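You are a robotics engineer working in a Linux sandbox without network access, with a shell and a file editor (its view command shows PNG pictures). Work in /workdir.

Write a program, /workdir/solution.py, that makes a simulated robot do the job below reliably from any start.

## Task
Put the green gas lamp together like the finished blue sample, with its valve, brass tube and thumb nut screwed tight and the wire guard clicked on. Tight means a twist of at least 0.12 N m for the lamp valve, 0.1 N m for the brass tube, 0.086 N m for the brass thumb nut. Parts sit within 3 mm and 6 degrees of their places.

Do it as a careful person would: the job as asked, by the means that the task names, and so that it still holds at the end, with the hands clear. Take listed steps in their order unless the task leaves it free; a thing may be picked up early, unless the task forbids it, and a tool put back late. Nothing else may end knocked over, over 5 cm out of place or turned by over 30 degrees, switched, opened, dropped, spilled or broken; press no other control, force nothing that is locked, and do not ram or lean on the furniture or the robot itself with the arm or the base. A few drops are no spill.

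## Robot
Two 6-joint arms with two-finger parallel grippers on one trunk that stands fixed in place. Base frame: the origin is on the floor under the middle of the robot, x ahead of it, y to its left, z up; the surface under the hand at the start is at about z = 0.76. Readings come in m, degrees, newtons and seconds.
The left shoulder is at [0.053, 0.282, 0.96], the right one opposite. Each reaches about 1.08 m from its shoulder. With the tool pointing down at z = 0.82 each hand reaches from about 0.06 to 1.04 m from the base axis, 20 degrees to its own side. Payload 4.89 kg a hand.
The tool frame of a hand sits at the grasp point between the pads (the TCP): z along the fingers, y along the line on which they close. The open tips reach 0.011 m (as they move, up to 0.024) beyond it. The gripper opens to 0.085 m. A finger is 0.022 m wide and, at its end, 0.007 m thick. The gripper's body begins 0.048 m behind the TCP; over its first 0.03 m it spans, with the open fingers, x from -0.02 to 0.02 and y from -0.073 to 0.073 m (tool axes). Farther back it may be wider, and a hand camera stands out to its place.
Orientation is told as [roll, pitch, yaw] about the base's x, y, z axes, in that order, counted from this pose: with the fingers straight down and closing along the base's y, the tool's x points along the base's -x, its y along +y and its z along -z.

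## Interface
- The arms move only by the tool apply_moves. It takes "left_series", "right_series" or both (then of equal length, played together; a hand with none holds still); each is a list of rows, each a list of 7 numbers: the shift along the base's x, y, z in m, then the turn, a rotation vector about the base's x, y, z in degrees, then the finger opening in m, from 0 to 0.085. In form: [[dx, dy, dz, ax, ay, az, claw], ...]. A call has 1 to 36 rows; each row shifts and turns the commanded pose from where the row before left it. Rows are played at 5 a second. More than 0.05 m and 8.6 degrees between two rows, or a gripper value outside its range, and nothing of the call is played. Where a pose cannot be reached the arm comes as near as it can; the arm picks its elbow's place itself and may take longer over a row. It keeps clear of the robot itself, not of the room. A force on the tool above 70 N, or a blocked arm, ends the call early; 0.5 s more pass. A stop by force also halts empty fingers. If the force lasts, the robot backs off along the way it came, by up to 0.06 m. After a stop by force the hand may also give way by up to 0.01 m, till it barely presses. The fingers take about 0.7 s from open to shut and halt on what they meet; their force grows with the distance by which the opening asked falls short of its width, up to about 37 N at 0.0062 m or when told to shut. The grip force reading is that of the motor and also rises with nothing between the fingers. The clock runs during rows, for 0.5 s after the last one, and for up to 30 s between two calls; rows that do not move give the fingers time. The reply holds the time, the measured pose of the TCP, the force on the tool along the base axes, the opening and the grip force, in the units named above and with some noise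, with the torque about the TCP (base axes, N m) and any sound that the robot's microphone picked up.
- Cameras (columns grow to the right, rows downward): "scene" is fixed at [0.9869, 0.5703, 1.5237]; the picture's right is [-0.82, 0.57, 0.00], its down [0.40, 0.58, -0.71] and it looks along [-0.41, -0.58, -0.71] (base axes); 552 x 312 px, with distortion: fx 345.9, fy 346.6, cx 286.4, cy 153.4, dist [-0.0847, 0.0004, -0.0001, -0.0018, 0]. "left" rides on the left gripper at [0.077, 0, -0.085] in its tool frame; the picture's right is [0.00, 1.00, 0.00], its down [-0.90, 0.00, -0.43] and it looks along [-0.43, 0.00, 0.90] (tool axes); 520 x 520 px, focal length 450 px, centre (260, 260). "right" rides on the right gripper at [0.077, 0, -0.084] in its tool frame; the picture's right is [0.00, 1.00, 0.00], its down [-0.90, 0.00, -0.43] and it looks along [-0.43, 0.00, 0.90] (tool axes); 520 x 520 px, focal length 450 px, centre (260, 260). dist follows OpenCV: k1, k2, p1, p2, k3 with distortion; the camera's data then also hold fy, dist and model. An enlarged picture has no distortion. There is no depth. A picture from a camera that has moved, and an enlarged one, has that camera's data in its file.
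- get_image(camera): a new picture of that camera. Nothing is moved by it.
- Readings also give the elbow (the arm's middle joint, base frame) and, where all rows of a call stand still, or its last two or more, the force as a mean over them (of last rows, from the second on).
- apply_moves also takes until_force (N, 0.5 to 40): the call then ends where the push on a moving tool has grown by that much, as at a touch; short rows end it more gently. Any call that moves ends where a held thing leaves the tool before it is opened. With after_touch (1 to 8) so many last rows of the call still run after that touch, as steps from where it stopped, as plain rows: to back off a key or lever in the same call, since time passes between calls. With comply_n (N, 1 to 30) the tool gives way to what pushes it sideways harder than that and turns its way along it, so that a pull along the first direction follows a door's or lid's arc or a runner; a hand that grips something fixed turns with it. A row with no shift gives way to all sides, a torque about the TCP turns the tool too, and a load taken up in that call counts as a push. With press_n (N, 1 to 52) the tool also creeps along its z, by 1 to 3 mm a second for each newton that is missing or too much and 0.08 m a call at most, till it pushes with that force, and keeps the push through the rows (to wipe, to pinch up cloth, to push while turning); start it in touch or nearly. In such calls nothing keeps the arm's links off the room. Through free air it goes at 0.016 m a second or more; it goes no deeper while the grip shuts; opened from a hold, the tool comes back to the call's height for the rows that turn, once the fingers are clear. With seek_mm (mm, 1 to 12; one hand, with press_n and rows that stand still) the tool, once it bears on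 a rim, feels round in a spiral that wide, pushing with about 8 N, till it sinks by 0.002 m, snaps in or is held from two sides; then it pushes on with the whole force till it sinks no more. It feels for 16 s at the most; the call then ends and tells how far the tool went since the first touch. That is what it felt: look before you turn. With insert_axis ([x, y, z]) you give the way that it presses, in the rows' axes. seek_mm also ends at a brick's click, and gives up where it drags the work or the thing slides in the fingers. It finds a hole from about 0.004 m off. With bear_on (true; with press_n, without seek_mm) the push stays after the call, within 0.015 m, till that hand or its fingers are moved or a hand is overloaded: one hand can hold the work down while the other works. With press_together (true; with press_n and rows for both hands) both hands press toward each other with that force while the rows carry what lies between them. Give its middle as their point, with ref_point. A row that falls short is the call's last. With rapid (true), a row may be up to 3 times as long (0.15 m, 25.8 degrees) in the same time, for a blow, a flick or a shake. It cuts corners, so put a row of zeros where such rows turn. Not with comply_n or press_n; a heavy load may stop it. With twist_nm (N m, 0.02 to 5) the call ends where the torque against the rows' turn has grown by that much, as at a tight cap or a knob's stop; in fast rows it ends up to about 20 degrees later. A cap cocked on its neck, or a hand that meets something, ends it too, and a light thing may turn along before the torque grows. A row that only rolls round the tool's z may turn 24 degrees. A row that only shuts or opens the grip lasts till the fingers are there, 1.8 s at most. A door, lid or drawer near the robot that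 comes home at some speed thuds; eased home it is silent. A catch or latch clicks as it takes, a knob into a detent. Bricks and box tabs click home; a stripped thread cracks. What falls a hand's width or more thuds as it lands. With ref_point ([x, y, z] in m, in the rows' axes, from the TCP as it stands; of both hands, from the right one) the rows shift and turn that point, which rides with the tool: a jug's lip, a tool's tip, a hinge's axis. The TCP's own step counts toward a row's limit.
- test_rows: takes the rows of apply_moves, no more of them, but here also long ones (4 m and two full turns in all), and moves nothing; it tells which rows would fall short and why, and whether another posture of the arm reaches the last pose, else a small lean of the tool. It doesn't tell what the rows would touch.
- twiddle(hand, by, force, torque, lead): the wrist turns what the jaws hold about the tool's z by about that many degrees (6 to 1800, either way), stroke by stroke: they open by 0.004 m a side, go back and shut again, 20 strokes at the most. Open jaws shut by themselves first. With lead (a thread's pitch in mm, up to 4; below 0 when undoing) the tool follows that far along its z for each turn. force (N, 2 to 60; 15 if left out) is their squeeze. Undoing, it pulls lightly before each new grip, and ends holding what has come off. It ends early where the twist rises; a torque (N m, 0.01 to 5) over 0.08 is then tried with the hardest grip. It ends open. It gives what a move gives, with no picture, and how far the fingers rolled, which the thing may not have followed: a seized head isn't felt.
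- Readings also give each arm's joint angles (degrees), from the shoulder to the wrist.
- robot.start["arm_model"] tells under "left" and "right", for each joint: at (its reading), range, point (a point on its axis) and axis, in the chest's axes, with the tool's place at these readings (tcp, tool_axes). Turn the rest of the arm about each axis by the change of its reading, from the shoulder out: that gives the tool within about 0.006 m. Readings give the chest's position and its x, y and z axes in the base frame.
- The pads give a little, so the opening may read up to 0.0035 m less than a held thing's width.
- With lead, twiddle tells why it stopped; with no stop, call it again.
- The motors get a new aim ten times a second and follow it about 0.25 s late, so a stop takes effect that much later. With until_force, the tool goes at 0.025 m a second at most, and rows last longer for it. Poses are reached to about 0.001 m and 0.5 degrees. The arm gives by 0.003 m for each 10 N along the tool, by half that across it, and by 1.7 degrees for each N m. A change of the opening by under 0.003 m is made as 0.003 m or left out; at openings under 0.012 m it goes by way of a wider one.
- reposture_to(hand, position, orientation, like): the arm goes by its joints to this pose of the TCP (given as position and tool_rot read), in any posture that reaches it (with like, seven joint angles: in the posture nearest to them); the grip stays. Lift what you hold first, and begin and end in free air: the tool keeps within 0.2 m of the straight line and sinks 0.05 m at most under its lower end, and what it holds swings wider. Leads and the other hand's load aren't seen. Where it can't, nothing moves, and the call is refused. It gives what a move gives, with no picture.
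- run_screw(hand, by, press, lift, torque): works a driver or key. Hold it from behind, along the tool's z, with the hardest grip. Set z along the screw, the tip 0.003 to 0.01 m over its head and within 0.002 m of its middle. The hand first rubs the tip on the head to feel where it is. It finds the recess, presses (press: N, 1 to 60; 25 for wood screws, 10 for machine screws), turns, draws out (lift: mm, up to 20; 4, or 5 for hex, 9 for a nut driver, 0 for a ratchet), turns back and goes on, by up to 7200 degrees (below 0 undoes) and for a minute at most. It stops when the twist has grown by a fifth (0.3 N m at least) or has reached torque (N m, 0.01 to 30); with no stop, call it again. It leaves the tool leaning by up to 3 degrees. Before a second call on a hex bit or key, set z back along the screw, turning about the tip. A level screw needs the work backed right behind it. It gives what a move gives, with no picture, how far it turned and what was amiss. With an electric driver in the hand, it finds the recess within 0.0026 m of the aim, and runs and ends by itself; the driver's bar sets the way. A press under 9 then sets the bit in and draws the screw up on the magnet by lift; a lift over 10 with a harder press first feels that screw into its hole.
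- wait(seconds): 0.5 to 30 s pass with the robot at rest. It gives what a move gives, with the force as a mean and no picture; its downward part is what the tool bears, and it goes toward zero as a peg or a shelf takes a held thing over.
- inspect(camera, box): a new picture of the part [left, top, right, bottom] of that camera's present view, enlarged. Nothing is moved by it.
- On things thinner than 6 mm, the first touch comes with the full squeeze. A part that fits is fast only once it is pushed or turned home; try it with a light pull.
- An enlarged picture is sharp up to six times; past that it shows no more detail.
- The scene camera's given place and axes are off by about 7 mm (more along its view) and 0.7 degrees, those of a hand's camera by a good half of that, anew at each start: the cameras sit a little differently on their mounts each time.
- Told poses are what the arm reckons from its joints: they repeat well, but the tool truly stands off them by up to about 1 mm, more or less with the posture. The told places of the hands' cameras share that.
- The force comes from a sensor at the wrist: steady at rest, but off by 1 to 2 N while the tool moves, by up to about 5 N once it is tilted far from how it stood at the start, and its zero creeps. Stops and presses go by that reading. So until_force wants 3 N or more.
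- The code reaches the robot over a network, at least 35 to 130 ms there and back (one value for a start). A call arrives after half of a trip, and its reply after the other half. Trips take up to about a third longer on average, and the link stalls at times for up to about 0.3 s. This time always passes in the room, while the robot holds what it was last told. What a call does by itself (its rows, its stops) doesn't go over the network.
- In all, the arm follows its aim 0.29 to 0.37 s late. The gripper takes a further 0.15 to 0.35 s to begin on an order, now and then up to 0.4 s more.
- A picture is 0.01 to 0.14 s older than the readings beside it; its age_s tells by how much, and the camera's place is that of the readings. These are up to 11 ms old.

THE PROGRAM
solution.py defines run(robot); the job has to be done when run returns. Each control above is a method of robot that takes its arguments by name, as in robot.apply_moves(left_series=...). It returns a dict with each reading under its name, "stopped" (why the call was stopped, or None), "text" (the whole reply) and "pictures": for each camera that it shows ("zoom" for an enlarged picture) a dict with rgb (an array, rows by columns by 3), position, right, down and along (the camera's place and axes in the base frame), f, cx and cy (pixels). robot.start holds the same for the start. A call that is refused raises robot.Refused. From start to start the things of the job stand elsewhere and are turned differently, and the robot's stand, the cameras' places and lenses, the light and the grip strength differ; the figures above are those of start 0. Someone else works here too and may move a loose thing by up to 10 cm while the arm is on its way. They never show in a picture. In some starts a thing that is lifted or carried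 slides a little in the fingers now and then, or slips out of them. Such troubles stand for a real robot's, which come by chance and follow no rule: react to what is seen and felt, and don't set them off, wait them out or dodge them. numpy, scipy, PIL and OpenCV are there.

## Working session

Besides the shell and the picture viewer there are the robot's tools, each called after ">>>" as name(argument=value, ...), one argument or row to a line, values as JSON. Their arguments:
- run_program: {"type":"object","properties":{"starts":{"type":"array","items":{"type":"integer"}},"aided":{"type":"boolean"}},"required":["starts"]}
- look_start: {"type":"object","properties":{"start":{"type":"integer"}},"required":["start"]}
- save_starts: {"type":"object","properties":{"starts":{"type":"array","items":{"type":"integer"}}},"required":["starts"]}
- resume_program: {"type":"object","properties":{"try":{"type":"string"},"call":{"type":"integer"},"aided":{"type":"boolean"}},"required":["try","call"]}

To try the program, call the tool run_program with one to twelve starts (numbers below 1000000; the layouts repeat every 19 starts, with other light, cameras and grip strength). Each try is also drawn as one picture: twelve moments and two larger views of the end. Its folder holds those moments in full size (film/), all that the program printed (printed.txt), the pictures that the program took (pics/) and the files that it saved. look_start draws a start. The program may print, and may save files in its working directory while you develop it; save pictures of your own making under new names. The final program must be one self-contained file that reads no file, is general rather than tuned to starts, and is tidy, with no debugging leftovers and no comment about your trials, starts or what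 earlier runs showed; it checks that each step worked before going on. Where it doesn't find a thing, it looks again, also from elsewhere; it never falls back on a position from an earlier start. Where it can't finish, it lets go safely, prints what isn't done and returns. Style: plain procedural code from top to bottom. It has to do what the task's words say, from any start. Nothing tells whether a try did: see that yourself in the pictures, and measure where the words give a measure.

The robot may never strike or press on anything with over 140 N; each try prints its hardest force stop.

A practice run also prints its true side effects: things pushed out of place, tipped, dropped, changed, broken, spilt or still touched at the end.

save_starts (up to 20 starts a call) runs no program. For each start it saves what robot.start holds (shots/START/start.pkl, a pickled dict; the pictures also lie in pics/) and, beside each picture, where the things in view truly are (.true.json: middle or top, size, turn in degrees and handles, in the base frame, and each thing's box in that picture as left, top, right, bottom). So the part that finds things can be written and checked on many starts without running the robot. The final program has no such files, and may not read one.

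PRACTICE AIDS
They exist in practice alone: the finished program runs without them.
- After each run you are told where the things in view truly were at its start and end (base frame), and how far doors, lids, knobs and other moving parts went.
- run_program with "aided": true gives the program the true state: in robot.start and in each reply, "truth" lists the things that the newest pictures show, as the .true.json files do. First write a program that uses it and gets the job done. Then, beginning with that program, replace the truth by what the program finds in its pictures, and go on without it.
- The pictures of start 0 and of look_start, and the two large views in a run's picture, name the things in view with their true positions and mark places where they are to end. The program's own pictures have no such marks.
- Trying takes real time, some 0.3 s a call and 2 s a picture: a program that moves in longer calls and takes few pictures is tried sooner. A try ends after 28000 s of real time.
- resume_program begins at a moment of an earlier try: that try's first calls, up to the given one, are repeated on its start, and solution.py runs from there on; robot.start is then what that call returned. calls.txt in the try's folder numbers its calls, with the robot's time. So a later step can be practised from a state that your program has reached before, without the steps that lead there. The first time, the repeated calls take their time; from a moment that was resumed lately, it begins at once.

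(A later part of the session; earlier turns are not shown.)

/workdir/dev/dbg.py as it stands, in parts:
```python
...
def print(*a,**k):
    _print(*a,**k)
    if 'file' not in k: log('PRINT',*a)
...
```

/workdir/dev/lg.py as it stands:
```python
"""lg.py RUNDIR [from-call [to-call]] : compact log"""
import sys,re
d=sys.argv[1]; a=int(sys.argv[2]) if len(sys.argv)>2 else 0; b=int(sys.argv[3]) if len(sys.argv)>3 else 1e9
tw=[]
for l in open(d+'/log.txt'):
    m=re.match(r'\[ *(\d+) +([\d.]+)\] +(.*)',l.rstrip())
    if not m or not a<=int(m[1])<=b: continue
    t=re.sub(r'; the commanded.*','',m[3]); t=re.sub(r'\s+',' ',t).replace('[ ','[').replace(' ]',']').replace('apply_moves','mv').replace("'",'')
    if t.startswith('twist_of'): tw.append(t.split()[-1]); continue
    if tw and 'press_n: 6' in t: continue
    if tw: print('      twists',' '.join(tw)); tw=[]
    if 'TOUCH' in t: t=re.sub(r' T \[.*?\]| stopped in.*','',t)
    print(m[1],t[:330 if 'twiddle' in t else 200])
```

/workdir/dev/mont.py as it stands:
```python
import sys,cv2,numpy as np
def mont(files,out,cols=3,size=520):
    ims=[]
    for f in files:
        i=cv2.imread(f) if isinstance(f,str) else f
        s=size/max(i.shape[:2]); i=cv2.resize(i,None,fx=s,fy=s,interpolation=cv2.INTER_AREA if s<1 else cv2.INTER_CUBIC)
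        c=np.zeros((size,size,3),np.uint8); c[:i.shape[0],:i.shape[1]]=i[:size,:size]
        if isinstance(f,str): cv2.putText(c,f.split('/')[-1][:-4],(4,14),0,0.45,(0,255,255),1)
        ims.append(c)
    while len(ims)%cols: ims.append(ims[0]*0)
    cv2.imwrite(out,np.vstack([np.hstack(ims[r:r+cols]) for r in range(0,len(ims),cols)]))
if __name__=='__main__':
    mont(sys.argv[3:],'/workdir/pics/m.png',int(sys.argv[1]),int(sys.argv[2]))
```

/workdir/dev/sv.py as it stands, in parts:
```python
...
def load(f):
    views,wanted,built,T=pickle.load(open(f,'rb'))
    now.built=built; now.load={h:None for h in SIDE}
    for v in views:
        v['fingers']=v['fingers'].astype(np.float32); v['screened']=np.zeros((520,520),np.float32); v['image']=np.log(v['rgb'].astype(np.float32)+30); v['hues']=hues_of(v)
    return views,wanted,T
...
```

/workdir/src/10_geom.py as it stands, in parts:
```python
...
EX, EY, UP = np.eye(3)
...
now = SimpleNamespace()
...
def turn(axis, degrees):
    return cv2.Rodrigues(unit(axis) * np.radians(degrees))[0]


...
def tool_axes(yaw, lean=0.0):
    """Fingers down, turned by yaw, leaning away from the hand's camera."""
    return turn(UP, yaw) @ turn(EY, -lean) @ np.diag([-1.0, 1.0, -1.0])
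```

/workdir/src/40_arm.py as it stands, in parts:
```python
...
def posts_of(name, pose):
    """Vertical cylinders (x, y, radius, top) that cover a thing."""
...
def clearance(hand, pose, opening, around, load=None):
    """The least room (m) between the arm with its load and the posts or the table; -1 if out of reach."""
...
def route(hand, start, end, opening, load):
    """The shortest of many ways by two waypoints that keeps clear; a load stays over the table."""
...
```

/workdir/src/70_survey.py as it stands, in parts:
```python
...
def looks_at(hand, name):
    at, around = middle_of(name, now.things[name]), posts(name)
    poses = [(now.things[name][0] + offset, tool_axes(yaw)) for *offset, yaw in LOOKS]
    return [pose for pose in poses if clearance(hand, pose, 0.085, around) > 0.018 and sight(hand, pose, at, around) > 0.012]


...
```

```bash
cd /workdir; python3 dev/lg.py runs/025_start21 70 | grep -v "^[0-9]* o0.. fit \(nipple\|neck\|tube\|burner\|mantle\)" | cut -c1-190
```

```text
70 table [0.635 1.155 -0.655 0.395] sample [894 -289] | cartridge [855 -18] | hood [868 152] err 1 | valve [735 -66] L err 5 | holder [708 82] err 0 | mantle [945 -142] err 1 | tube [731 -29
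70 STEP 5 bring_cartridge () real 245
70 choose_spot -> [0.76 0. 0.76] from [0.855 -0.0182 0.76] blocking [valve, holder]
70 pick right valve [0.745 -0.048 0.776] tilt 90 head -117 lean 40
72 o021 fit valve [0.7437 -0.0484 0.776] d [-0.08 -0.02 0.09] [-0.7 -0.6 0.8] m 0.72 true [0.739, -0.07, 0.774] tilt 90
72 o022 fit valve [0.7278 -0.0797 0.776] d [0.39 -0.5 -0.05] [0.2 -0. -0.3] m 0.49 true [0.739, -0.07, 0.774] tilt 90
74 feel False left [0.49 0.64 -0.45]
76 pick -> w 45.2
76 set_down [0.75 -0.185 0.76] tilt 0 head 0
77 mv r {} [0.7515, -0.1551, 0.8169] yaw 88.0 F [-1.3, -0.5, 1.2] T [0.16, -0.13, 0.11] w 0.0243 stopped in row 13 (right hand): the held thing left the tool
77 PRINT Setback: the right hand was stopped: stopped in row 13 (right hand): the held thing left the tool
77 empty_hands
78 set_down [0.69 -0.2 0.76] tilt 0 head 180
79 PRINT Setback: the valve has left the fingers.
79 empty_hands
89 table [0.63 1.155 -0.59 0.395] sample [894 -289] | cartridge [855 -13] | hood [868 151] err 1 | valve [758 -118] err 6 | holder [708 82] err 0 | mantle [943 -142] err 1 | tube [731 -296] 
89 choose_spot -> [0.75 0. 0.76] from [0.8547 -0.0133 0.76] blocking [holder]
89 pick left holder [0.708 0.082 0.76] tilt 0 head -0 lean 0
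91 o023 fit holder [0.7087 0.0819 0.7597] d [-0.18 -0.13 -0.36] [0. -0. 0.] m 0.83 true [0.708, 0.082, 0.767] tilt 0
93 feel False left [-0.83 0.21 0.37]
95 pick -> w 56.4
95 set_down [0.72 0.34 0.76] tilt 0 head 90
97 o024 fit holder HELD [0.7189 0.3409 0.7903] d [0.04 -0.17 -0.15] [-0. -0. 0.] m 0.89 true [0.719, 0.341, 0.798] tilt 0
97 check_hold -> slid 0.23 tipped 0.0 off-axis [-0.69 -0.12 25.55]
99 mv l {until_force: 4} [0.7204, 0.3393, 0.7857] yaw 60.0 F [0.1, 0.9, 0.4] w 0.0564
99 feel True left [0.77 -0.11 9.95]
102 o025 fit holder [0.7208 0.3399 0.7602] d [-0.28 -0.1 0.18] [0. 0. -0.] m 0.88 true [0.721, 0.34, 0.767] tilt 0
102 pick right cartridge [0.855 -0.013 0.76] tilt 0 head 112 lean 10
107 feel False left [0.06 -0.6 -0.4]
109 pick -> w 10.4
109 set_down [0.75 0. 0.76] tilt 0 head 112
111 mv r {until_force: 4} [0.7524, 0.0022, 0.883] yaw 59.9 F [0.0, 0.0, -5.7] w 0.0104
111 feel True left [0.09 -0.1 10.3]
114 STEP 6 make_room (valve,) real 410
114 STEP 7 make_room (holder,) real 410
114 STEP 8 make_room (tube,) real 410
114 STEP 9 make_room (burner,) real 410
114 STEP 10 make_room (mantle,) real 410
114 STEP 11 make_room (glass,) real 410
114 STEP 12 make_room (guard,) real 410
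114 STEP 13 make_room (hood,) real 410
114 STEP 14 make_room (nut,) real 410
114 STEP 15 mount (valve,) real 410
114 put_on valve
114 pick right valve [0.758 -0.118 0.76] tilt 0 head 24 lean 0
116 o028 fit valve [0.7579 -0.1177 0.7599] d [0.03 0.15 -0.07] [0. -0. 0.1] m 0.68 true [0.763, -0.115, 0.781] tilt 0
118 feel False left [-0.19 0.16 -0.]
120 pick -> w 31.5
123 o030 fit valve HELD [0.7862 0.0418 0.8781] d [-0.14 -0.14 0.18] [0.1 0. -0.1] m 0.62 true [0.791, 0.045, 0.9] tilt 0
123 check_hold -> slid 0.27 tipped 0.1 off-axis [0.04 0.06 33.32]
126 mv r {until_force: 4} [0.7516, -0.0007, 0.8929] yaw 49.7 F [0.3, -0.3, 0.7] w 0.0315
126 feel True left [0.72 -0.37 2.38]
127 mv r {press_n: 5} [0.7516, -0.0011, 0.8926] yaw -40.3 F [1.8, -2.2, 5.0] T [0.13, -0.04, 0.02] w 0.0315
131 tighten valve
135 feel False left [0.24 0.23 -0.38]
137 twiddle r {by: 1500, force: 15, torque: 0.14, lead: 1.35} [0.7516, -0.0009, 0.9081] yaw -2.3 F [-0.4, -0.2, 0.5] T [0.03, -0.07, -0.01] w 0.0477 fingers rolled: 970.0 / strokes: 8 / stop
137 [stopped, text, t, chest position, chest axes, fingers rolled, strokes, truth, pictures]
      twists 0.0 0.17
145 STEP 16 mount (holder,) real 530
145 put_on holder
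145 pick left holder [0.721 0.34 0.76] tilt 0 head 90 lean 0
148 o034 fit holder [0.7208 0.3399 0.7599] d [-0.04 0.04 -0.06] [0. -0. 0.] m 0.85 true [0.721, 0.34, 0.767] tilt 0
150 feel False left [0.72 0.08 0.17]
152 pick -> w 56.0
155 o036 fit holder HELD [0.8042 -0.0197 0.9138] d [0.29 -0.17 -0.02] [-0.1 -0.1 -0.] m 0.87 true [0.804, -0.02, 0.921] tilt 0
155 check_hold -> slid 0.34 tipped 0.2 off-axis [0.46 -0.07 25.02]
158 mv l {until_force: 4} [0.7521, -0.0011, 0.9156] yaw -20.0 F [0.8, 0.8, -0.4] w 0.056
158 feel True left [0.48 -0.37 3.38]
161 o037 fit holder [0.7518 -0.001 0.8901] d [0.68 -0.35 -0.28] [-0.1 0.2 -0.] m 0.92 true [0.751, -0.001, 0.898] tilt 0
161 STEP 17 mount (tube,) real 561
161 put_on tube
161 pick right tube [0.746 -0.29 0.768] tilt 90 head -161 lean 40
166 feel False left [-0.51 1.34 -0.52]
168 pick -> w 16.7
168 set_down [0.705 -0.245 0.76] tilt 0 head 120
170 check_hold -> slid 0.11 tipped 0.4 off-axis [-8.49 0.1 32.17]
172 mv r {until_force: 4} [0.7146, -0.2609, 0.7872] yaw -60.3 F [-0.6, 1.2, 0.3] w 0.0167
172 feel True left [0.08 0.6 10.22]
175 pick right tube [0.705 -0.245 0.76] tilt 0 head 120 lean 0
179 feel False left [-0.19 0.12 0.15]
181 pick -> w 16.7
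184 check_hold -> slid 1.00 tipped 0.7 off-axis [0.42 0.12 37.68]
187 mv r {until_force: 4} [0.7511, -0.001, 0.9354] yaw 40.1 F [-0.9, -1.3, 1.3] w 0.0167
187 feel True left [-0.48 -0.2 4.02]
188 mv r {press_n: 5} [0.7514, -0.0008, 0.9352] yaw -50.1 F [-2.3, -3.5, 4.6] T [0.12, 0.11, 0.02] w 0.0167
192 tighten tube
196 feel False left [0.23 0.46 -0.57]
198 twiddle r {by: 1500, force: 15, torque: 0.13, lead: 1.3} [0.7507, -0.0011, 0.9305] yaw -33.9 F [0.4, 0.3, 0.7] T [-0.05, 0.02, -0.02] w 0.0253 fingers rolled: 975.0 / strokes: 8 / stoppe
      twists -0.01 0.13 0.11 0.13 0.17
212 STEP 18 mount (burner,) real 735
212 put_on burner
212 pick right burner [0.773 -0.367 0.76] tilt 0 head -0 lean 0
216 feel False left [0.07 0.19 -0.05]
218 pick -> w 21.7
221 check_hold -> slid 0.43 tipped 0.2 off-axis [-0.23 0.08 26.95]
224 mv r {until_force: 4} [0.7513, -0.0012, 0.9454] yaw -29.8 F [-0.2, 0.1, 0.7] w 0.0217
224 feel True left [0.5 0.02 2.75]
227 STEP 19 mount (mantle,) real 766
227 put_on mantle
227 pick right mantle [0.943 -0.142 0.76] tilt 0 head 0 lean 30
231 feel False left [0.02 0.46 -0.35]
233 pick -> w 20.3
233 set_down [0.87 -0.125 0.76] tilt 0 head 0
235 check_hold -> slid 0.54 tipped 0.7 off-axis [7.5 -0.13 31.6]
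237 mv r {until_force: 4} [0.8612, -0.1249, 0.7909] yaw -0.6 F [0.6, 0.6, 1.9] w 0.0203
237 feel True left [0.16 0.31 9.98]
240 pick right mantle [0.87 -0.125 0.76] tilt 0 head 0 lean 0
244 feel False left [-0.15 0.37 -0.15]
246 pick -> w 20.3
249 check_hold -> slid 0.59 tipped 1.2 off-axis [0.15 0.19 29.31]
252 mv r {until_force: 4} [0.7514, -0.0018, 0.9588] yaw -39.9 F [-0.1, 0.2, 1.8] w 0.0203
252 feel True left [-0.25 0.03 3.29]
255 STEP 20 mount (glass,) real 825
255 put_on glass
255 pick left glass [0.689 0.224 0.76] tilt 0 head 0 lean 0
258 o059 fit glass [0.6879 0.2237 0.7599] d [0.08 -0.2 -0.12] [0. -0. -0.] m 0.79 true [0.688, 0.224, 0.799] tilt 0
260 feel False left [0.36 -0.12 -0.49]
262 pick -> w 49.2
264 o060 fit holder [0.7518 -0.0012 0.89] d [-0.13 -0.01 -0.03] [0. -0. 0.] m 0.83 true [0.751, -0.001, 0.898] tilt 0
265 o061 fit glass HELD [0.7794 0.0455 0.9779] d [0.05 0.1 -0.4] [-0.5 0.4 0.] m 0.56 true [0.779, 0.046, 1.015] tilt 1
265 check_hold -> slid 0.42 tipped 0.6 off-axis [0.64 0.13 68.81]
269 mv l {until_force: 4} [0.7521, -0.0008, 0.9645] yaw 59.9 F [0.7, 0.9, 0.8] w 0.0492
269 feel True left [-0.12 -0.13 5.49]
269 PRINT Setback: the glass didnt go into its place; it came to +2.5 mm.
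269 empty_hands
270 set_down [0.705 0.22 0.76] tilt 0 head -30
272 o062 fit glass HELD [0.7051 0.2205 0.7906] d [0.19 -0.16 -0.09] [0.2 0.5 -0.] m 0.59 true [0.705, 0.22, 0.828] tilt 1
272 check_hold -> slid 0.27 tipped 0.6 off-axis [0.9 0.03 68.89]
274 mv l {until_force: 4} [0.7048, 0.2201, 0.8311] yaw -29.5 F [0.9, 0.2, 0.1] w 0.0492
274 feel True left [-0.16 -0.4 12.]
277 o063 fit glass [0.7049 0.2196 0.7602] d [-0.31 0.14 0.15] [-0. -0. 0.] m 0.64 true [0.705, 0.219, 0.799] tilt 0
286 table [0.635 1.155 -0.655 0.395] sample [894 -290] | cartridge [753 -2] | valve [753 -2] err 5 | holder [753 -2] err 2 | tube [753 -2] err 2 | burner [753 -2] err 2 | mantle [753 -2] err
286 put_on glass
286 pick left glass [0.706 0.219 0.76] tilt 0 head 0 lean 0
289 o064 fit glass [0.7053 0.2196 0.76] d [-0.25 0.03 0.03] [-0. -0. 0.] m 0.71 true [0.705, 0.219, 0.799] tilt 0
291 feel False left [0.14 -0.39 0.32]
293 pick -> w 49.2
295 o065 fit holder [0.7514 -0.0014 0.8899] d [0.04 -0.09 -0.08] [0. -0. 0.] m 0.81 true [0.751, -0.001, 0.898] tilt 0
296 o066 fit glass HELD [0.7783 0.0443 0.9776] d [-0.45 -0.36 -0.87] [-0.5 0.3 0.] m 0.46 true [0.779, 0.045, 1.014] tilt 0
296 o067 fit glass HELD [0.7787 0.0444 0.9779] d [-0.79 -1.19 -0.62] [0.6 -0.4 -0.] m 0.38 true [0.779, 0.045, 1.014] tilt 0
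296 check_hold -> slid inf tipped inf off-axis [0.28 0. 69.22]
296 PRINT Setback: the glass has shifted in the fingers.
296 empty_hands
297 set_down [0.705 0.22 0.76] tilt 0 head 90
299 o068 fit glass HELD [0.7051 0.2195 0.7888] d [-0.35 -0.28 -1.15] [-0.6 0.3 -0.] m 0.48 true [0.705, 0.22, 0.825] tilt 0
299 o069 fit glass HELD [0.7057 0.2203 0.7866] d [-0.29 -0.2 -3.35] [0.2 -0.3 0.] m 0.73 true [0.705, 0.22, 0.825] tilt 0
299 check_hold -> slid 3.36 tipped 0.4 off-axis [0.34 -0.01 72.57]
301 mv l {until_force: 4} [0.7058, 0.2208, 0.8332] yaw 60.3 F [0.6, 1.1, 0.5] w 0.0492
301 feel True left [0.48 0.01 10.44]
304 o070 fit glass [0.7054 0.22 0.76] d [-0.16 -0.2 0.05] [0. -0. -0.] m 0.72 true [0.705, 0.22, 0.799] tilt 0
313 table [0.63 1.155 -0.69 0.395] sample [893 -289] | cartridge [752 -2] | valve [752 -2] err 5 | holder [752 -2] err 1 | tube [752 -2] err 1 | burner [752 -2] err 1 | mantle [752 -2] err 1
313 put_on glass
313 pick left glass [0.706 0.22 0.76] tilt 0 head 0 lean 0
316 o071 fit glass [0.7053 0.2203 0.7598] d [-0.08 0.11 -0.25] [0. -0. 0.] m 0.80 true [0.705, 0.22, 0.799] tilt 0
318 feel False left [0.2 -0.32 -0.32]
320 pick -> w 49.2
322 o072 fit holder [0.7516 -0.0012 0.8899] d [-0.03 -0. -0.07] [0. -0. 0.] m 0.82 true [0.751, -0.001, 0.898] tilt 0
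323 o073 fit glass HELD [0.7798 0.0464 0.9783] d [0.26 -0.44 0.02] [0.1 -0. 0.] m 0.92 true [0.779, 0.047, 1.017] tilt 0
323 check_hold -> slid 0.52 tipped 0.1 off-axis [0.3 -0.41 68.37]
327 mv l {until_force: 4} [0.7515, -0.0005, 0.9622] yaw 59.9 F [0.9, 0.8, -0.6] w 0.0492
327 feel True left [0.11 0.24 3.63]
330 o074 fit glass [0.7518 -0.0008 0.8935] d [0.26 -0. -0.13] [0.4 0.1 0.] m 0.71 true [0.751, -0.001, 0.932] tilt 0
330 STEP 21 mount (guard,) real 1050
330 put_on guard
330 pick left guard [0.823 0.252 0.793] tilt 97 head 63 lean 37
332 o075 fit guard [0.8222 0.2518 0.7937] d [-0.02 0.25 0.42] [0.1 0.1 0.2] m 0.91 true [0.848, 0.302, 0.786] tilt 97
334 feel False left [0.49 -0.13 0.14]
336 pick -> w 64.4
336 set_down [0.705 0.325 0.76] tilt 0 head 0
338 o076 fit guard HELD [0.7046 0.3242 0.7901] d [-0.36 0.3 -0.1] [-0.4 -0.1 -0.3] m 0.81 true [0.705, 0.324, 0.847] tilt 0
338 check_hold -> slid 0.48 tipped 0.4 off-axis [15.38 -0.11 14.74]
340 mv l {until_force: 4} [0.7003, 0.324, 0.7809] yaw 0.0 F [1.6, 3.1, 1.4] w 0.0644
340 feel True left [0.41 -0.94 10.01]
343 o077 fit guard [0.7049 0.3243 0.76] d [-0.12 0.29 -0.05] [-0. 0. 0.1] m 0.91 true [0.705, 0.324, 0.817] tilt 0
343 pick left guard [0.705 0.324 0.76] tilt 0 head 0 lean 0
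345 o078 fit guard [0.7055 0.3242 0.7603] d [-0.12 -0.09 0.31] [-0. -0. -0.] m 0.80 true [0.705, 0.324, 0.817] tilt 0
347 feel False left [0.58 -0.33 -0.24]
349 pick -> w 18.1
351 o079 fit holder [0.7514 -0.0009 0.89] d [-0.07 -0.01 0.01] [-0. 0. 0.] m 0.36 true [0.751, -0.001, 0.898] tilt 0
352 o080 fit guard HELD [0.7776 0.0476 0.9869] d [-0.61 0.29 0.58] [0.4 0.1 0.] m 0.81 true [0.778, 0.047, 1.043] tilt 1
352 check_hold -> slid 0.89 tipped 0.4 off-axis [0.22 0.96 109.41]
356 mv l {until_force: 4} [0.7526, -0.0017, 1.0051] yaw 60.1 F [0.5, 0.7, 0.6] w 0.0181
356 feel True left [0.24 -0.56 3.89]
359 o081 fit boss [0.7511 -0.0018 0.8951] d [-0.02 0.31 -0.39] [-0.7 0.2 0.] m 0.76
361 o082 fit boss [0.7515 -0.0006 0.8955] d [-0.07 -0.02 0.] [-0. -0. -0.] m 0.73
363 feel False left [0.01 0.04 -0.42]
365 mv l {press_n: 12} [0.7519, -0.0009, 1.0051] yaw 60.1 F [1.0, 1.2, 10.9] T [-0.15, 0.15, -0.01] w 0.0181
366 mv l {press_n: 22} [0.7519, -0.0009, 1.0049] yaw 60.1 F [0.5, 1.1, 21.7] T [-0.14, 0.15, 0.01] w 0.0181
367 mv l {press_n: 32} [0.7515, -0.0011, 1.0036] yaw 60.1 F [0.2, 1.2, 32.3] T [-0.09, 0.2, -0.01] w 0.0181
368 mv l {press_n: 42} [0.7515, -0.0011, 1.0025] yaw 60.1 F [-3.3, 3.1, 41.0] T [-0.01, 0.28, 0.0] w 0.0181 heard: snap
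371 PRINT Setback: the left hand fell 13 mm short.
371 empty_hands
381 table [0.635 1.155 -0.66 0.395] sample [895 -290] | cartridge [751 -2] | valve [751 -2] err 6 | holder [751 -2] err 1 | tube [751 -2] err 1 | burner [751 -2] err 1 | mantle [751 -2] err 
383 o083 fit boss [0.7511 -0.0013 0.8933] d [-0.05 -0.02 0.32] [0. 0. 0.] m 0.68
385 feel False left [0.21 -0.48 0.36]
387 mv r {press_n: 12} [0.7513, -0.0018, 1.0035] yaw 109.9 F [-0.4, -0.4, 11.7] T [0.0, 0.05, 0.02] w 0.0181
388 mv r {press_n: 22} [0.7514, -0.0017, 1.0034] yaw 109.9 F [-2.4, -1.6, 22.4] T [0.02, 0.0, 0.05] w 0.0181
389 mv r {press_n: 32} [0.7513, -0.0014, 1.0019] yaw 110.0 F [-2.4, -1.4, 31.2] T [-0.11, 0.15, 0.09] w 0.0181
390 mv r {press_n: 42} [0.7513, -0.0014, 1.0017] yaw 110.0 F [-3.3, -2.1, 41.9] T [-0.14, 0.28, 0.08] w 0.0181
391 mv r {press_n: 52} [0.7512, -0.0014, 1.0016] yaw 110.0 F [-4.0, -2.4, 52.6] T [-0.19, 0.37, 0.07] w 0.0181
394 PRINT Setback: the right hand fell 13 mm short.
394 empty_hands
404 table [0.64 1.155 -0.645 0.4] sample [895 -290] | cartridge [753 -1] | valve [753 -1] err 5 | holder [753 -1] err 2 | tube [753 -1] err 2 | burner [753 -1] err 2 | mantle [753 -1] err 2 
406 o084 fit boss [0.7516 -0.0013 0.8932] d [-0.08 -0.02 0.24] [0. 0. 0.] m 0.76
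408 feel False left [0.25 -0.47 0.36]
410 mv l {press_n: 12} [0.7515, -0.0017, 1.004] yaw 60.2 F [0.0, 1.7, 12.8] T [-0.08, 0.26, 0.01] w 0.0181
411 mv l {press_n: 22} [0.7515, -0.0017, 1.0039] yaw 60.2 F [-0.8, 2.4, 21.4] T [-0.14, 0.21, 0.01] w 0.0181
412 mv l {press_n: 32} [0.7511, -0.0017, 1.0026] yaw 60.2 F [-1.8, 3.0, 33.3] T [-0.08, 0.26, 0.02] w 0.0181
413 mv l {press_n: 42} [0.751, -0.0017, 1.0024] yaw 60.2 F [-2.7, 3.2, 42.6] T [-0.03, 0.33, 0.01] w 0.0181
414 mv l {press_n: 52} [0.751, -0.0017, 1.0022] yaw 60.2 F [-3.1, 3.9, 51.4] T [-0.01, 0.43, 0.02] w 0.0181
417 PRINT Setback: the left hand fell 14 mm short.
417 PRINT Giving up: too many setbacks.
417 empty_hands
419 PRINT Not done: guard, hood, nut.
419 END real 1363
```

```bash
cd /workdir; python3 dev/lg.py runs/025_start24 70 | grep -v "feel\|STEP.*make_room\|until_force\|^[0-9]* o0.. fit \(nipple\|neck\|tube\|burner\|mantle\|valve\)" | cut -c1-170 | sed -n '/put_on holder/,$p' | grep -v "tube\|burner\|mantle" ; echo; python3 dev/lg.py runs/025_start22 70 | grep -B9 -A6 "shut to" | cut -c1-200
```

```text
116 put_on holder
116 pick left holder [0.648 0.115 0.76] tilt 0 head -0 lean 0
119 o031 fit holder [0.6477 0.1145 0.76] d [-0.2 -0.01 -0.12] [0. -0. -0.] m 0.75 true [0.647, 0.115, 0.767] tilt 0
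123 pick -> w 55.4
126 o033 fit holder HELD [0.7899 -0.0395 0.9131] d [-2.24 -0.09 -1.1] [-0.9 1.1 -0.] m 0.27 true [0.792, -0.039, 0.916] tilt 0
126 o034 fit holder HELD [0.7918 -0.0395 0.91] d [-0.43 -0.12 -4.21] [-1.2 0.4 0.] m 0.44 true [0.792, -0.039, 0.916] tilt 0
126 check_hold -> slid 4.23 tipped 1.3 off-axis [0.47 -0.43 29.74]
126 PRINT Setback: the holder has shifted in the fingers.
126 empty_hands
127 set_down [0.795 0.325 0.76] tilt 0 head 60
129 o035 fit holder HELD [0.7947 0.3259 0.789] d [0.18 0.58 -1.31] [0.6 1. 0.] m 0.71 true [0.795, 0.326, 0.796] tilt 2
129 check_hold -> slid 1.44 tipped 1.2 off-axis [-0.03 -0.03 31.05]
134 o036 fit holder [0.7959 0.3249 0.7601] d [-0.17 0.17 0.13] [-0. -0. 0.] m 0.81 true [0.795, 0.325, 0.767] tilt 0
143 put_on holder
143 pick left holder [0.796 0.326 0.76] tilt 0 head 0 lean 0
146 o037 fit holder [0.7959 0.3248 0.7599] d [0.05 0.25 -0.21] [0. -0. 0.] m 0.78 true [0.795, 0.325, 0.767] tilt 0
150 pick -> w 55.4
153 o039 fit holder HELD [0.7898 0.0082 0.9141] d [0.17 0.18 -0.02] [0.1 -0.1 -0.] m 0.82 true [0.789, 0.008, 0.921] tilt 0
153 check_hold -> slid 0.25 tipped 0.2 off-axis [0.3 0.07 24.63]
159 o040 fit holder [0.7413 -0.0205 0.8904] d [0.65 -0.22 0.17] [-0.8 0.4 -0.] m 0.86 true [0.741, -0.021, 0.898] tilt 0
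166 pick -> w 16.8
166 set_down [0.675 -0.17 0.76] tilt 0 head 0
168 check_hold -> slid 0.31 tipped 0.6 off-axis [13.87 -0.24 27.51]
179 pick -> w 16.8
182 check_hold -> slid 0.24 tipped 0.1 off-axis [0.06 -0.2 36.9]
186 mv r {press_n: 5} [0.741, -0.021, 0.9333] yaw -40.0 F [-0.4, -1.4, 4.4] T [-0.18, 0.07, 0.02] w 0.0168
196 twiddle r {by: 1500, force: 15, torque: 0.13, lead: 1.3} [0.7406, -0.0212, 0.9295] yaw -11.5 F [0.3, 0.9, -0.1] T [-0.13, 0.05, 0.02] w 0.0257 fingers rolled: 971.0 /
      twists 0.01 0.14 0.14 0.15 0.14 0.12 0.12 0.09 0.1 0.13 0.12 0.16 0.18
232 pick -> w 21.1
235 check_hold -> slid 0.43 tipped 0.0 off-axis [0.4 -0.08 26.85]
247 pick -> w 20.3
250 check_hold -> slid 0.49 tipped 0.7 off-axis [-0.4 -0.15 29.78]
256 STEP 20 mount (glass,) real 818
256 put_on glass
256 pick left glass [0.719 0.254 0.76] tilt 0 head 0 lean 0
259 o059 fit glass [0.7189 0.2539 0.76] d [-0.12 -0.15 -0.04] [0. -0. -0.] m 0.71 true [0.719, 0.254, 0.799] tilt 0
263 pick -> w 49.1
265 o060 fit holder [0.7416 -0.0211 0.8902] d [-0.01 0.02 0.15] [-0. -0. 0.] m 0.76 true [0.741, -0.021, 0.898] tilt 0
266 o061 fit glass HELD [0.7751 0.0163 0.9776] d [-2.09 -4.83 -0.08] [-0.2 -0.3 0.] m 0.19 true [0.776, 0.02, 0.998] tilt 1
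266 o062 fit glass HELD [0.7747 0.0165 0.9757] d [-1.87 -4.31 -2.04] [-0.6 0.4 -0.] m 0.18 true [0.776, 0.02, 0.998] tilt 1
266 check_hold -> slid inf tipped inf off-axis [0.2 0. 68.68]
266 PRINT Setback: the glass has shifted in the fingers.
266 empty_hands
267 set_down [0.705 0.265 0.76] tilt 0 head -30
269 o063 fit glass HELD [0.6999 0.2656 0.7899] d [-4.85 1.22 -0.05] [-0.4 -0.3 0.] m 0.12 true [0.703, 0.265, 0.81] tilt 1
269 o064 fit glass HELD [0.6994 0.2663 0.7863] d [-4.21 1.05 -3.65] [0.6 1. -0.] m 0.18 true [0.703, 0.265, 0.81] tilt 1
269 check_hold -> slid inf tipped inf off-axis [0.2 0. 68.68]
274 o065 fit glass [0.704 0.2658 0.76] d [-0.07 -0.22 0.05] [0. 0. 0.] m 0.60 true [0.704, 0.266, 0.799] tilt 0
283 put_on glass
283 pick left glass [0.704 0.265 0.76] tilt 0 head 0 lean 0
286 o066 fit glass [0.7041 0.266 0.7601] d [-0.11 0.14 0.04] [0. -0. 0.] m 0.70 true [0.704, 0.266, 0.799] tilt 0
290 pick -> w 49.5
292 o067 fit holder [0.7413 -0.0212 0.89] d [-0.12 -0.04 0.02] [-0. -0. 0.] m 0.75 true [0.741, -0.021, 0.898] tilt 0
293 o068 fit glass HELD [0.7684 0.0261 0.9778] d [-0.08 -0.04 0.21] [0. -0. -0.] m 0.82 true [0.768, 0.026, 1.017] tilt 0
293 check_hold -> slid 0.23 tipped 0.0 off-axis [0.14 0.05 68.56]
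300 o069 fit glass [0.7416 -0.0212 0.8935] d [0.28 0.11 -0.31] [-0.1 -0.1 -0.] m 0.69 true [0.741, -0.021, 0.932] tilt 0
300 STEP 21 mount (guard,) real 944
300 put_on guard
300 pick left guard [0.853 0.139 0.793] tilt 97 head 69 lean 37
302 o070 fit guard [0.8514 0.1405 0.7933] d [0.32 -0.24 0.07] [-0. -0.5 -1.6] m 0.86 true [0.873, 0.192, 0.786] tilt 97
306 pick -> w 64.4
306 set_down [0.66 0.25 0.76] tilt 0 head 0
307 mv l {} [0.8368, 0.1706, 0.8413] yaw 54.3 F [-1.1, -0.8, -0.4] T [0.03, -0.17, 0.08] w 0.0 stopped in row 4 (left hand): the held thing left the tool
307 PRINT Setback: the left hand was stopped: stopped in row 4 (left hand): the held thing left the tool
307 empty_hands
317 put_on guard
317 pick left guard [0.842 0.11 0.793] tilt 97 head 69 lean 37
320 o071 fit guard [0.8411 0.1104 0.7932] d [-0.18 -0.07 -0.01] [0.1 -0.2 -0.2] m 0.80 true [0.861, 0.163, 0.786] tilt 97
324 pick -> w 64.4
324 set_down [0.66 0.25 0.76] tilt 0 head -30
326 o072 fit guard HELD [0.6597 0.2496 0.7893] d [0.12 -0.15 0.05] [0.2 -0. 0.3] m 0.80 true [0.66, 0.249, 0.846] tilt 0
326 check_hold -> slid 0.20 tipped 0.2 off-axis [14.64 0.08 14.01]
331 o073 fit guard [0.6598 0.2496 0.7599] d [0.06 0.01 -0.1] [0. 0. -0.1] m 0.74 true [0.66, 0.249, 0.817] tilt 0
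331 pick left guard [0.66 0.25 0.76] tilt 0 head -30 lean 0
333 o074 fit guard [0.6608 0.2491 0.7608] d [-0.11 0.07 0.83] [-0. -0. 0.2] m 0.72 true [0.66, 0.249, 0.817] tilt 0
337 pick -> w 17.5
339 o075 fit holder [0.7413 -0.0216 0.8902] d [-0.02 -0.05 0.25] [-0. 0. 0.] m 0.36 true [0.741, -0.021, 0.898] tilt 0
340 o076 fit guard HELD [0.7682 0.0252 0.9859] d [-0.53 0.09 0.54] [0.2 0.2 0.2] m 0.69 true [0.769, 0.025, 1.043] tilt 1
340 check_hold -> slid 0.77 tipped 0.3 off-axis [-0.37 0.77 109.35]
347 o077 fit boss [0.7412 -0.0213 0.8957] d [-0.39 0.58 0.36] [-0.2 -0.1 -0.] m 0.73
349 o078 fit boss [0.7417 -0.0206 0.8955] d [0.11 0.02 0.17] [-0. -0. -0.] m 0.70
353 mv l {press_n: 12} [0.7414, -0.0207, 1.0062] yaw 80.2 F [-1.4, 0.8, 10.7] T [-0.06, -0.02, -0.01] w 0.0179
354 mv l {press_n: 22} [0.7417, -0.0208, 1.006] yaw 80.2 F [-2.5, 1.4, 22.8] T [-0.03, -0.03, 0.0] w 0.0179
355 mv l {press_n: 32} [0.7413, -0.0208, 1.0048] yaw 80.3 F [-3.3, 2.4, 31.1] T [-0.05, 0.05, 0.03] w 0.0179 heard: snap
358 PRINT Setback: the left hand fell 9 mm short.
358 empty_hands
370 o079 fit boss [0.7416 -0.0219 0.8933] d [-0.07 -0.06 0.33] [0. 0. 0.] m 0.66
374 mv r {press_n: 12} [0.7416, -0.0216, 1.0024] yaw 80.0 F [-1.6, -0.1, 13.5] T [-0.09, 0.18, 0.06] w 0.0179
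375 mv r {press_n: 22} [0.7417, -0.0216, 1.0023] yaw 80.1 F [-3.1, -0.9, 21.9] T [-0.11, 0.18, 0.07] w 0.0179
376 mv r {press_n: 32} [0.7416, -0.0215, 1.0019] yaw 80.1 F [-4.3, -1.6, 32.0] T [-0.11, 0.19, 0.08] w 0.0179
377 mv r {press_n: 42} [0.7415, -0.0215, 1.0019] yaw 80.1 F [-4.9, -2.2, 41.3] T [-0.11, 0.27, 0.09] w 0.0179
378 mv r {press_n: 52} [0.7414, -0.0215, 1.0017] yaw 80.1 F [-6.1, -2.5, 52.2] T [-0.19, 0.27, 0.07] w 0.0179
381 PRINT Setback: the right hand fell 13 mm short.
381 PRINT Giving up: too many setbacks.
381 empty_hands
383 PRINT Not done: guard, hood, nut.
383 END real 1209

138 mv l {until_force: 4} [0.7513, -0.0203, 0.9161] yaw 30.1 F [-0.7, -0.1, 0.0] w 0.0555
138 feel True left [0.31 -0.19 2.88]
141 o036 fit holder [0.7515 -0.02 0.8898] d [0.15 -0.05 -0.11] [0. 0.2 -0.] m 0.85 true [0.75, -0.021, 0.898] tilt 0
141 STEP 17 mount (tube,) real 467
141 put_on tube
141 pick right tube [0.671 -0.277 0.769] tilt 90 head 119 lean 30
144 o037 fit tube [0.6699 -0.2765 0.7689] d [-0.13 -0.13 0.38] [-0. -0. 0.] m 0.92 true [0.661, -0.262, 0.768] tilt 90
144 o038 fit tube [0.6575 -0.2546 0.7689] d [0.06 -0.17 0.48] [-0.2 -0.1 0.] m 0.59 true [0.661, -0.262, 0.768] tilt 90
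146 feel False left [0.44 -0.43 0.42]
147 PRINT Setback: the fingers shut to 0 mm on the tube.
147 empty_hands
157 table [0.59 1.155 -0.65 0.4] sample [846 -289] | cartridge [751 -21] | valve [751 -21] err 7 | holder [751 -21] err 1 | hood [895 138] err 1 | mantle [638 -162] err 1 | nut [625 -84] err 1 | tube 
157 put_on tube
157 pick right tube [0.618 -0.347 0.769] tilt 90 head 95 lean 30
160 o039 fit tube [0.6166 -0.3462 0.7688] d [-1.04 0.28 0.25] [-0.1 -0. -5.8] m 0.89 true [0.616, -0.329, 0.769] tilt 90
160 o040 fit tube [0.617 -0.3212 0.7687] d [-0.28 0.16 0.29] [-0.2 0. -0.2] m 0.50 true [0.616, -0.329, 0.769] tilt 90
```

```bash
cd /workdir; python3 dev/mont.py 3 500 runs/025_start21/o079* runs/025_start21/o066* runs/025_start21/o069* runs/025_start21/o080* runs/025_start21/o081* runs/025_start21/o060*
```

```text
(no output)
```

View /workdir/pics/m.png

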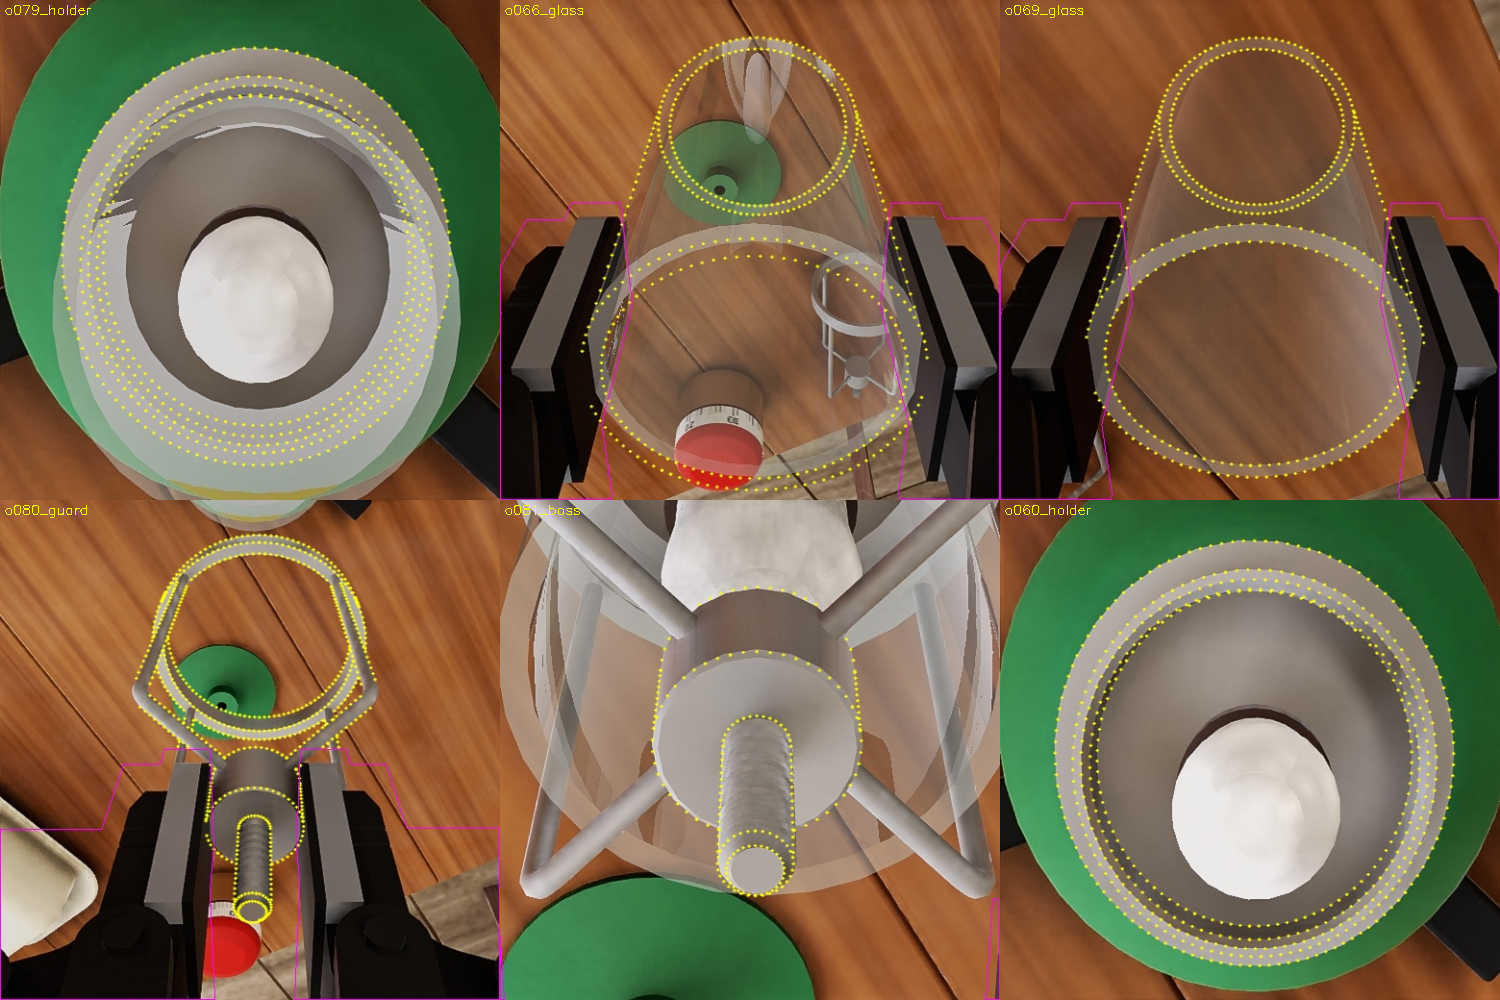

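```bash
cd /workdir; sed -n '364,374p' runs/025_start21/calls.txt | cut -c1-250; cat > solution.py <<'E'
def run(robot):
    def show(tag,r): print(tag,r['t'],r['left_position'],r['left_ft_force'],r['left_grip_width'],[l for l in r['text'].split('\n') if l and not l.startswith(('left','right','chest','t:'))])
    show('start',robot.start)
    Z=[0,0,0,0,0,0,0]
    show('wait',robot.wait(seconds=1))
    show('zero',robot.apply_moves(left_series=[Z]*3))
    show('up3',robot.apply_moves(left_series=[[0,0,0.003,0,0,0,0],Z,Z]))
    show('press',robot.apply_moves(left_series=[Z]*8,press_n=30))
    show('press1',robot.apply_moves(left_series=[Z]*8,press_n=1))
    show('open',robot.apply_moves(left_series=[[0,0,0,0,0,0,0.032]]))
    show('up',robot.apply_moves(left_series=[[0,0,0.01,0,0,0,0.032]]*2+[[0,0,0,0,0,0,0.032]]*2))
E
```

```text
364 1060.5 s apply_moves
365 1062.8 s apply_moves
366 1065.2 s apply_moves
367 1067.5 s apply_moves
368 1069.8 s apply_moves
369 1071.1 s apply_moves
370 1072.8 s apply_moves
371 1074.9 s apply_moves
372 1076.2 s apply_moves
373 1080.6 s apply_moves
374 1080.7 s get_image
```

>>> resume_program(
  try="025_start21",
  call=368,
  aided=true,
)

```text
start 21: the program ran to its end; ended at 1081 s after 7 calls; force stops 0; side effects: none; picture: runs/026_start21/film.png
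truly, at the start (base frame, m): green gas cartridge middle [0.87, -0.021, 0.811], turned -98.0 degrees; glass holder middle [0.708, 0.082, 0.767], turned 38.0 degrees; clay burner middle [0.773, -0.367, 0.77], turned -55.0 degrees; gas mantle middle [0.944, -0.142, 0.776], turned 34.0 degrees; lamp glass middle [0.688, 0.224, 0.799], turned 80.0 degrees; green lamp hood middle [0.867, 0.151, 0.771], turned -69.0 degrees; lamp valve middle [0.739, -0.07, 0.774], turned -27.0 degrees; brass tube middle [0.73, -0.296, 0.768], turned -161.0 degrees; wire guard middle [0.848, 0.302, 0.786], turned 63.0 degrees; brass thumb nut middle [0.675, -0.108, 0.766], turned 170.0 degrees
truly, at the end (base frame, m): green gas cartridge middle [0.766, -0.004, 0.811], turned -101.0 degrees; glass holder middle [0.751, -0.001, 0.898], turned 98.0 degrees; gas mantle middle [0.751, -0.001, 0.946], turned -21.0 degrees; lamp glass middle [0.751, -0.001, 0.932], turned 139.0 degrees; green lamp hood middle [0.867, 0.151, 0.771], turned -69.0 degrees; lamp valve middle [0.756, 0.002, 0.878], turned 122.0 degrees; brass tube middle [0.751, -0.001, 0.911], turned -27.0 degrees; wire guard middle [0.751, -0.001, 0.95], turned -120.0 degrees; brass thumb nut middle [0.675, -0.108, 0.766], turned 170.0 degrees; finished blue gas lamp middle [0.91, -0.29, 0.887], turned -90.0 degrees; marmalade jar middle [1.08, -0.05, 0.822], turned -90.0 degrees; salt shaker middle [1.09, -0.17, 0.804], turned 90.0 degrees; dial middle [0.97, 0.32, 0.808], turned to 0.0 degrees (shut 0.0, open 355.0); pepper mill middle [1.07, -0.25, 0.85], turned 90.0 degrees
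truly, parts that move: dial turns from 0 (shut) to 355 (open) degrees: 0 at the start, 0 to 0 on the way, 0 at the end
start 1069.8 [0.7515, -0.0009, 1.0022] [-3.3, 3.1, 41.0] 0.0181 ['heard: snap']
wait 1071.4 [0.7515, -0.0009, 1.0022] [-3.4, 3.7, 41.4] 0.0181 []
zero 1072.7 [0.7515, -0.0009, 1.0022] [-3.4, 3.5, 41.4] 0.0181 []
up3 1074.0 [0.7512, -0.0009, 1.0021] [-1.3, 2.1, 36.2] 0.0181 []
press 1076.3 [0.7511, -0.0008, 1.0021] [0.0, 1.7, 29.5] 0.0181 []
press1 1078.6 [0.7515, -0.0009, 1.0022] [0.5, 0.4, -0.3] 0.0181 []
open 1079.9 [0.7507, -0.0006, 1.0023] [0.7, 1.0, -0.1] 0.0325 []
up 1081.5 [0.7509, -0.0006, 1.0223] [0.7, 0.9, -0.8] 0.0325 []
```

```bash
cd /workdir; grep -h " table \|touch_table\|PRINT\|pick .*lean" runs/025_start22/log.txt | sed 's/table \[[^]]*\]//; s/ err [0-9]*//g' | cut -c1-300 | head -20;  grep -h " table " runs/024_start22/log.txt | sed 's/table \[[^]]*\]//; s/ err [0-9]*//g' | cut -c1-300 | head -2; grep -h "TOUCH" runs/025_start22/log.txt | head -3 | cut -c1-120
```

```text
[ 10   20.3]    sample [ 843 -289] | cartridge [801 -51] | hood [890 133] | valve [ 697 -391] L | holder [672 164] | mantle [ 637 -161] | tube [ 661 -262] L | nut [628 -90] | guard [752 288] L | burner [ 757 -237] | glass [762 170]
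[ 15   65.0]   touch_table -> right rise 0.10
[ 41  122.2]   touch_table -> left rise 0.40
[ 70  179.1]    sample [ 846 -289] | cartridge [798 -52] | hood [896 138] | valve [ 697 -391] L | holder [670 164] | tube [ 663 -263] L | mantle [ 638 -161] | nut [625 -84] | guard [757 293] L | burner [ 756 -237] | glass [765 174]
[ 70  179.1]   pick right cartridge [ 0.798 -0.052  0.76 ] tilt 0 head 8 lean 0
[ 81  230.2]   pick right valve [ 0.717 -0.393  0.776] tilt 90 head 174 lean 40
[ 94  259.1]   pick right valve [ 0.69  -0.395  0.76 ] tilt 0 head -120 lean 0
[125  388.6]   pick left holder [0.67  0.164 0.76 ] tilt 0 head 0 lean 0
[141  422.0]   pick right tube [ 0.671 -0.277  0.769] tilt 90 head 119 lean 30
[147  439.6] PRINT Setback: the fingers shut to 0 mm on the tube.
[157  461.6]    sample [ 846 -289] | cartridge [751 -21] | valve [751 -21] | holder [751 -21] | hood [895 138] | mantle [ 638 -162] | nut [625 -84] | tube [ 617 -331] L | guard [756 293] L | burner [ 756 -237] | glass [765 175]
[157  461.6]   pick right tube [ 0.618 -0.347  0.769] tilt 90 head 95 lean 30
[171  522.9]   pick right tube [ 0.66  -0.336  0.76 ] tilt 0 head -30 lean 0
[240  689.8]   pick right burner [ 0.756 -0.237  0.76 ] tilt 0 head 0 lean 0
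[255  718.2]   pick right mantle [ 0.638 -0.162  0.76 ] tilt 0 head 0 lean 0
[270  745.8]   pick left glass [0.765 0.175 0.76 ] tilt 0 head 0 lean 0
[287  789.7]   pick left guard [0.783 0.341 0.793] tilt 97 head -119 lean 37
[301  824.4]   pick left guard [0.75  0.294 0.76 ] tilt 0 head 0 lean 0
[309  843.6] PRINT Setback: the holder doesn't show where it was.
[326  881.1]    sample [ 846 -289] | cartridge [751 -21] | valve [751 -21] | holder [751 -21] | tube [751 -21] | burner [751 -21] | mantle [751 -21] | glass [751 -21] | hood [895 138] | nut [625 -84] | guard [751 295]
[ 10   20.4]    sample [ 845 -289] | cartridge [802 -58] | hood [891 134] | valve [ 697 -391] L | holder [667 158] | mantle [ 638 -160] | tube [ 662 -262] L | nut [631 -83] L | burner [ 757 -236] | glass [762 169] | guard [756 297] L
[ 63  154.7]    sample [ 845 -289] | cartridge [758  35] | hood [895 137] | valve [ 696 -391] L | mantle [ 637 -162] | tube [ 662 -263] L | holder [660 170] | nut [619 -71] | burner [ 755 -237] | glass [749 164]
[ 12   54.6]      apply_moves r {'until_force': 3.5} [0.7001, -0.1201, 0.7842] yaw -0.2 F [-0.3, 0.7, 0.3] T [-0.11, -0.
[ 14   60.8]      apply_moves r {'until_force': 3.5} [0.7001, -0.1201, 0.7844] yaw -0.2 F [0.7, 0.0, 0.0] T [0.01, 0.09,
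[ 38  111.4]      apply_moves l {'until_force': 3.5} [0.7199, 0.0799, 0.7848] yaw 0.2 F [0.7, -0.3, 0.0] T [0.06, 0.06, 
```

View /workdir/runs/024_start22/film.png

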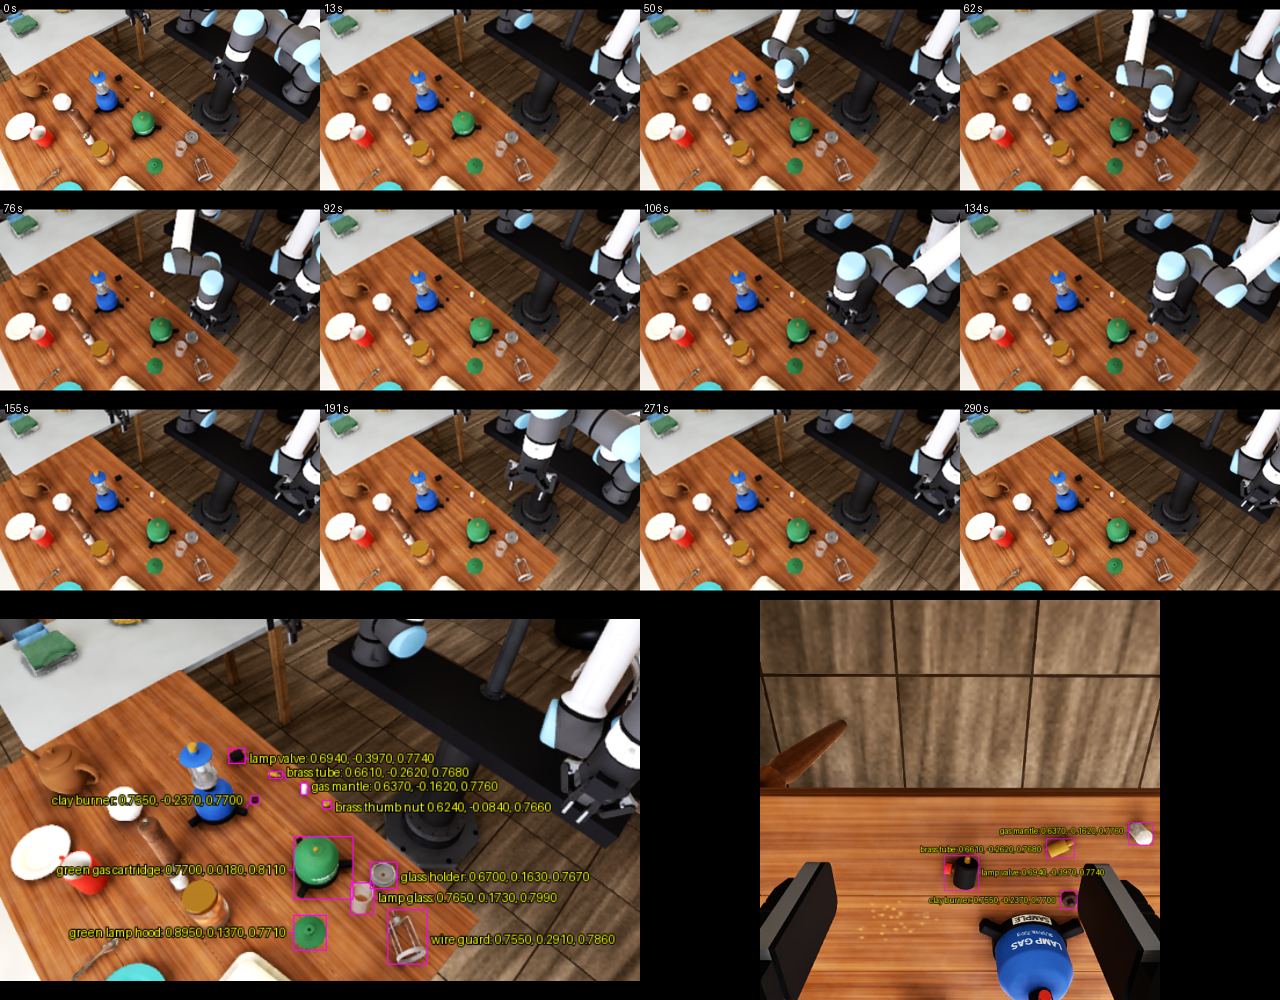

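```bash
cd /workdir; cat > /tmp/c.py <<'E'
import glob,pickle
for f in sorted(glob.glob('/workdir/src/*.py')): exec(open(f).read())
np.set_printoptions(precision=3,suppress=True)
st,_=pickle.load(open('runs/024_start22/state02.pkl','rb')); now.__dict__.update(st)
a=(np.array([0.70,-0.12,0.8343]),tool_axes(0)); b=looks_at('right','holder')[0]
c=np.array(posts_of('cartridge',(np.array([0.798,-0.052,0.76]),turn(UP,8))))
for p in route('right',a,b,0.085,None)[::2]: print(p[0],'%.3f'%clearance('right',p,0.085,c))
E
python3 /tmp/c.py; sed -n 13,20p runs/024_start22/calls.txt
```

```text
[ 0.692 -0.085  0.852] 0.042
[ 0.676 -0.016  0.888] 0.074
[0.668 0.019 0.906] 0.093
[0.665 0.083 0.92 ] 0.124
[0.661 0.147 0.933] 0.169
[0.667 0.158 0.95 ] 0.183
13 51.2 s apply_moves
14 53.9 s apply_moves
15 55.6 s apply_moves
16 59.1 s apply_moves
17 59.2 s inspect
18 62.4 s apply_moves
19 62.5 s inspect
20 67.7 s apply_moves
```

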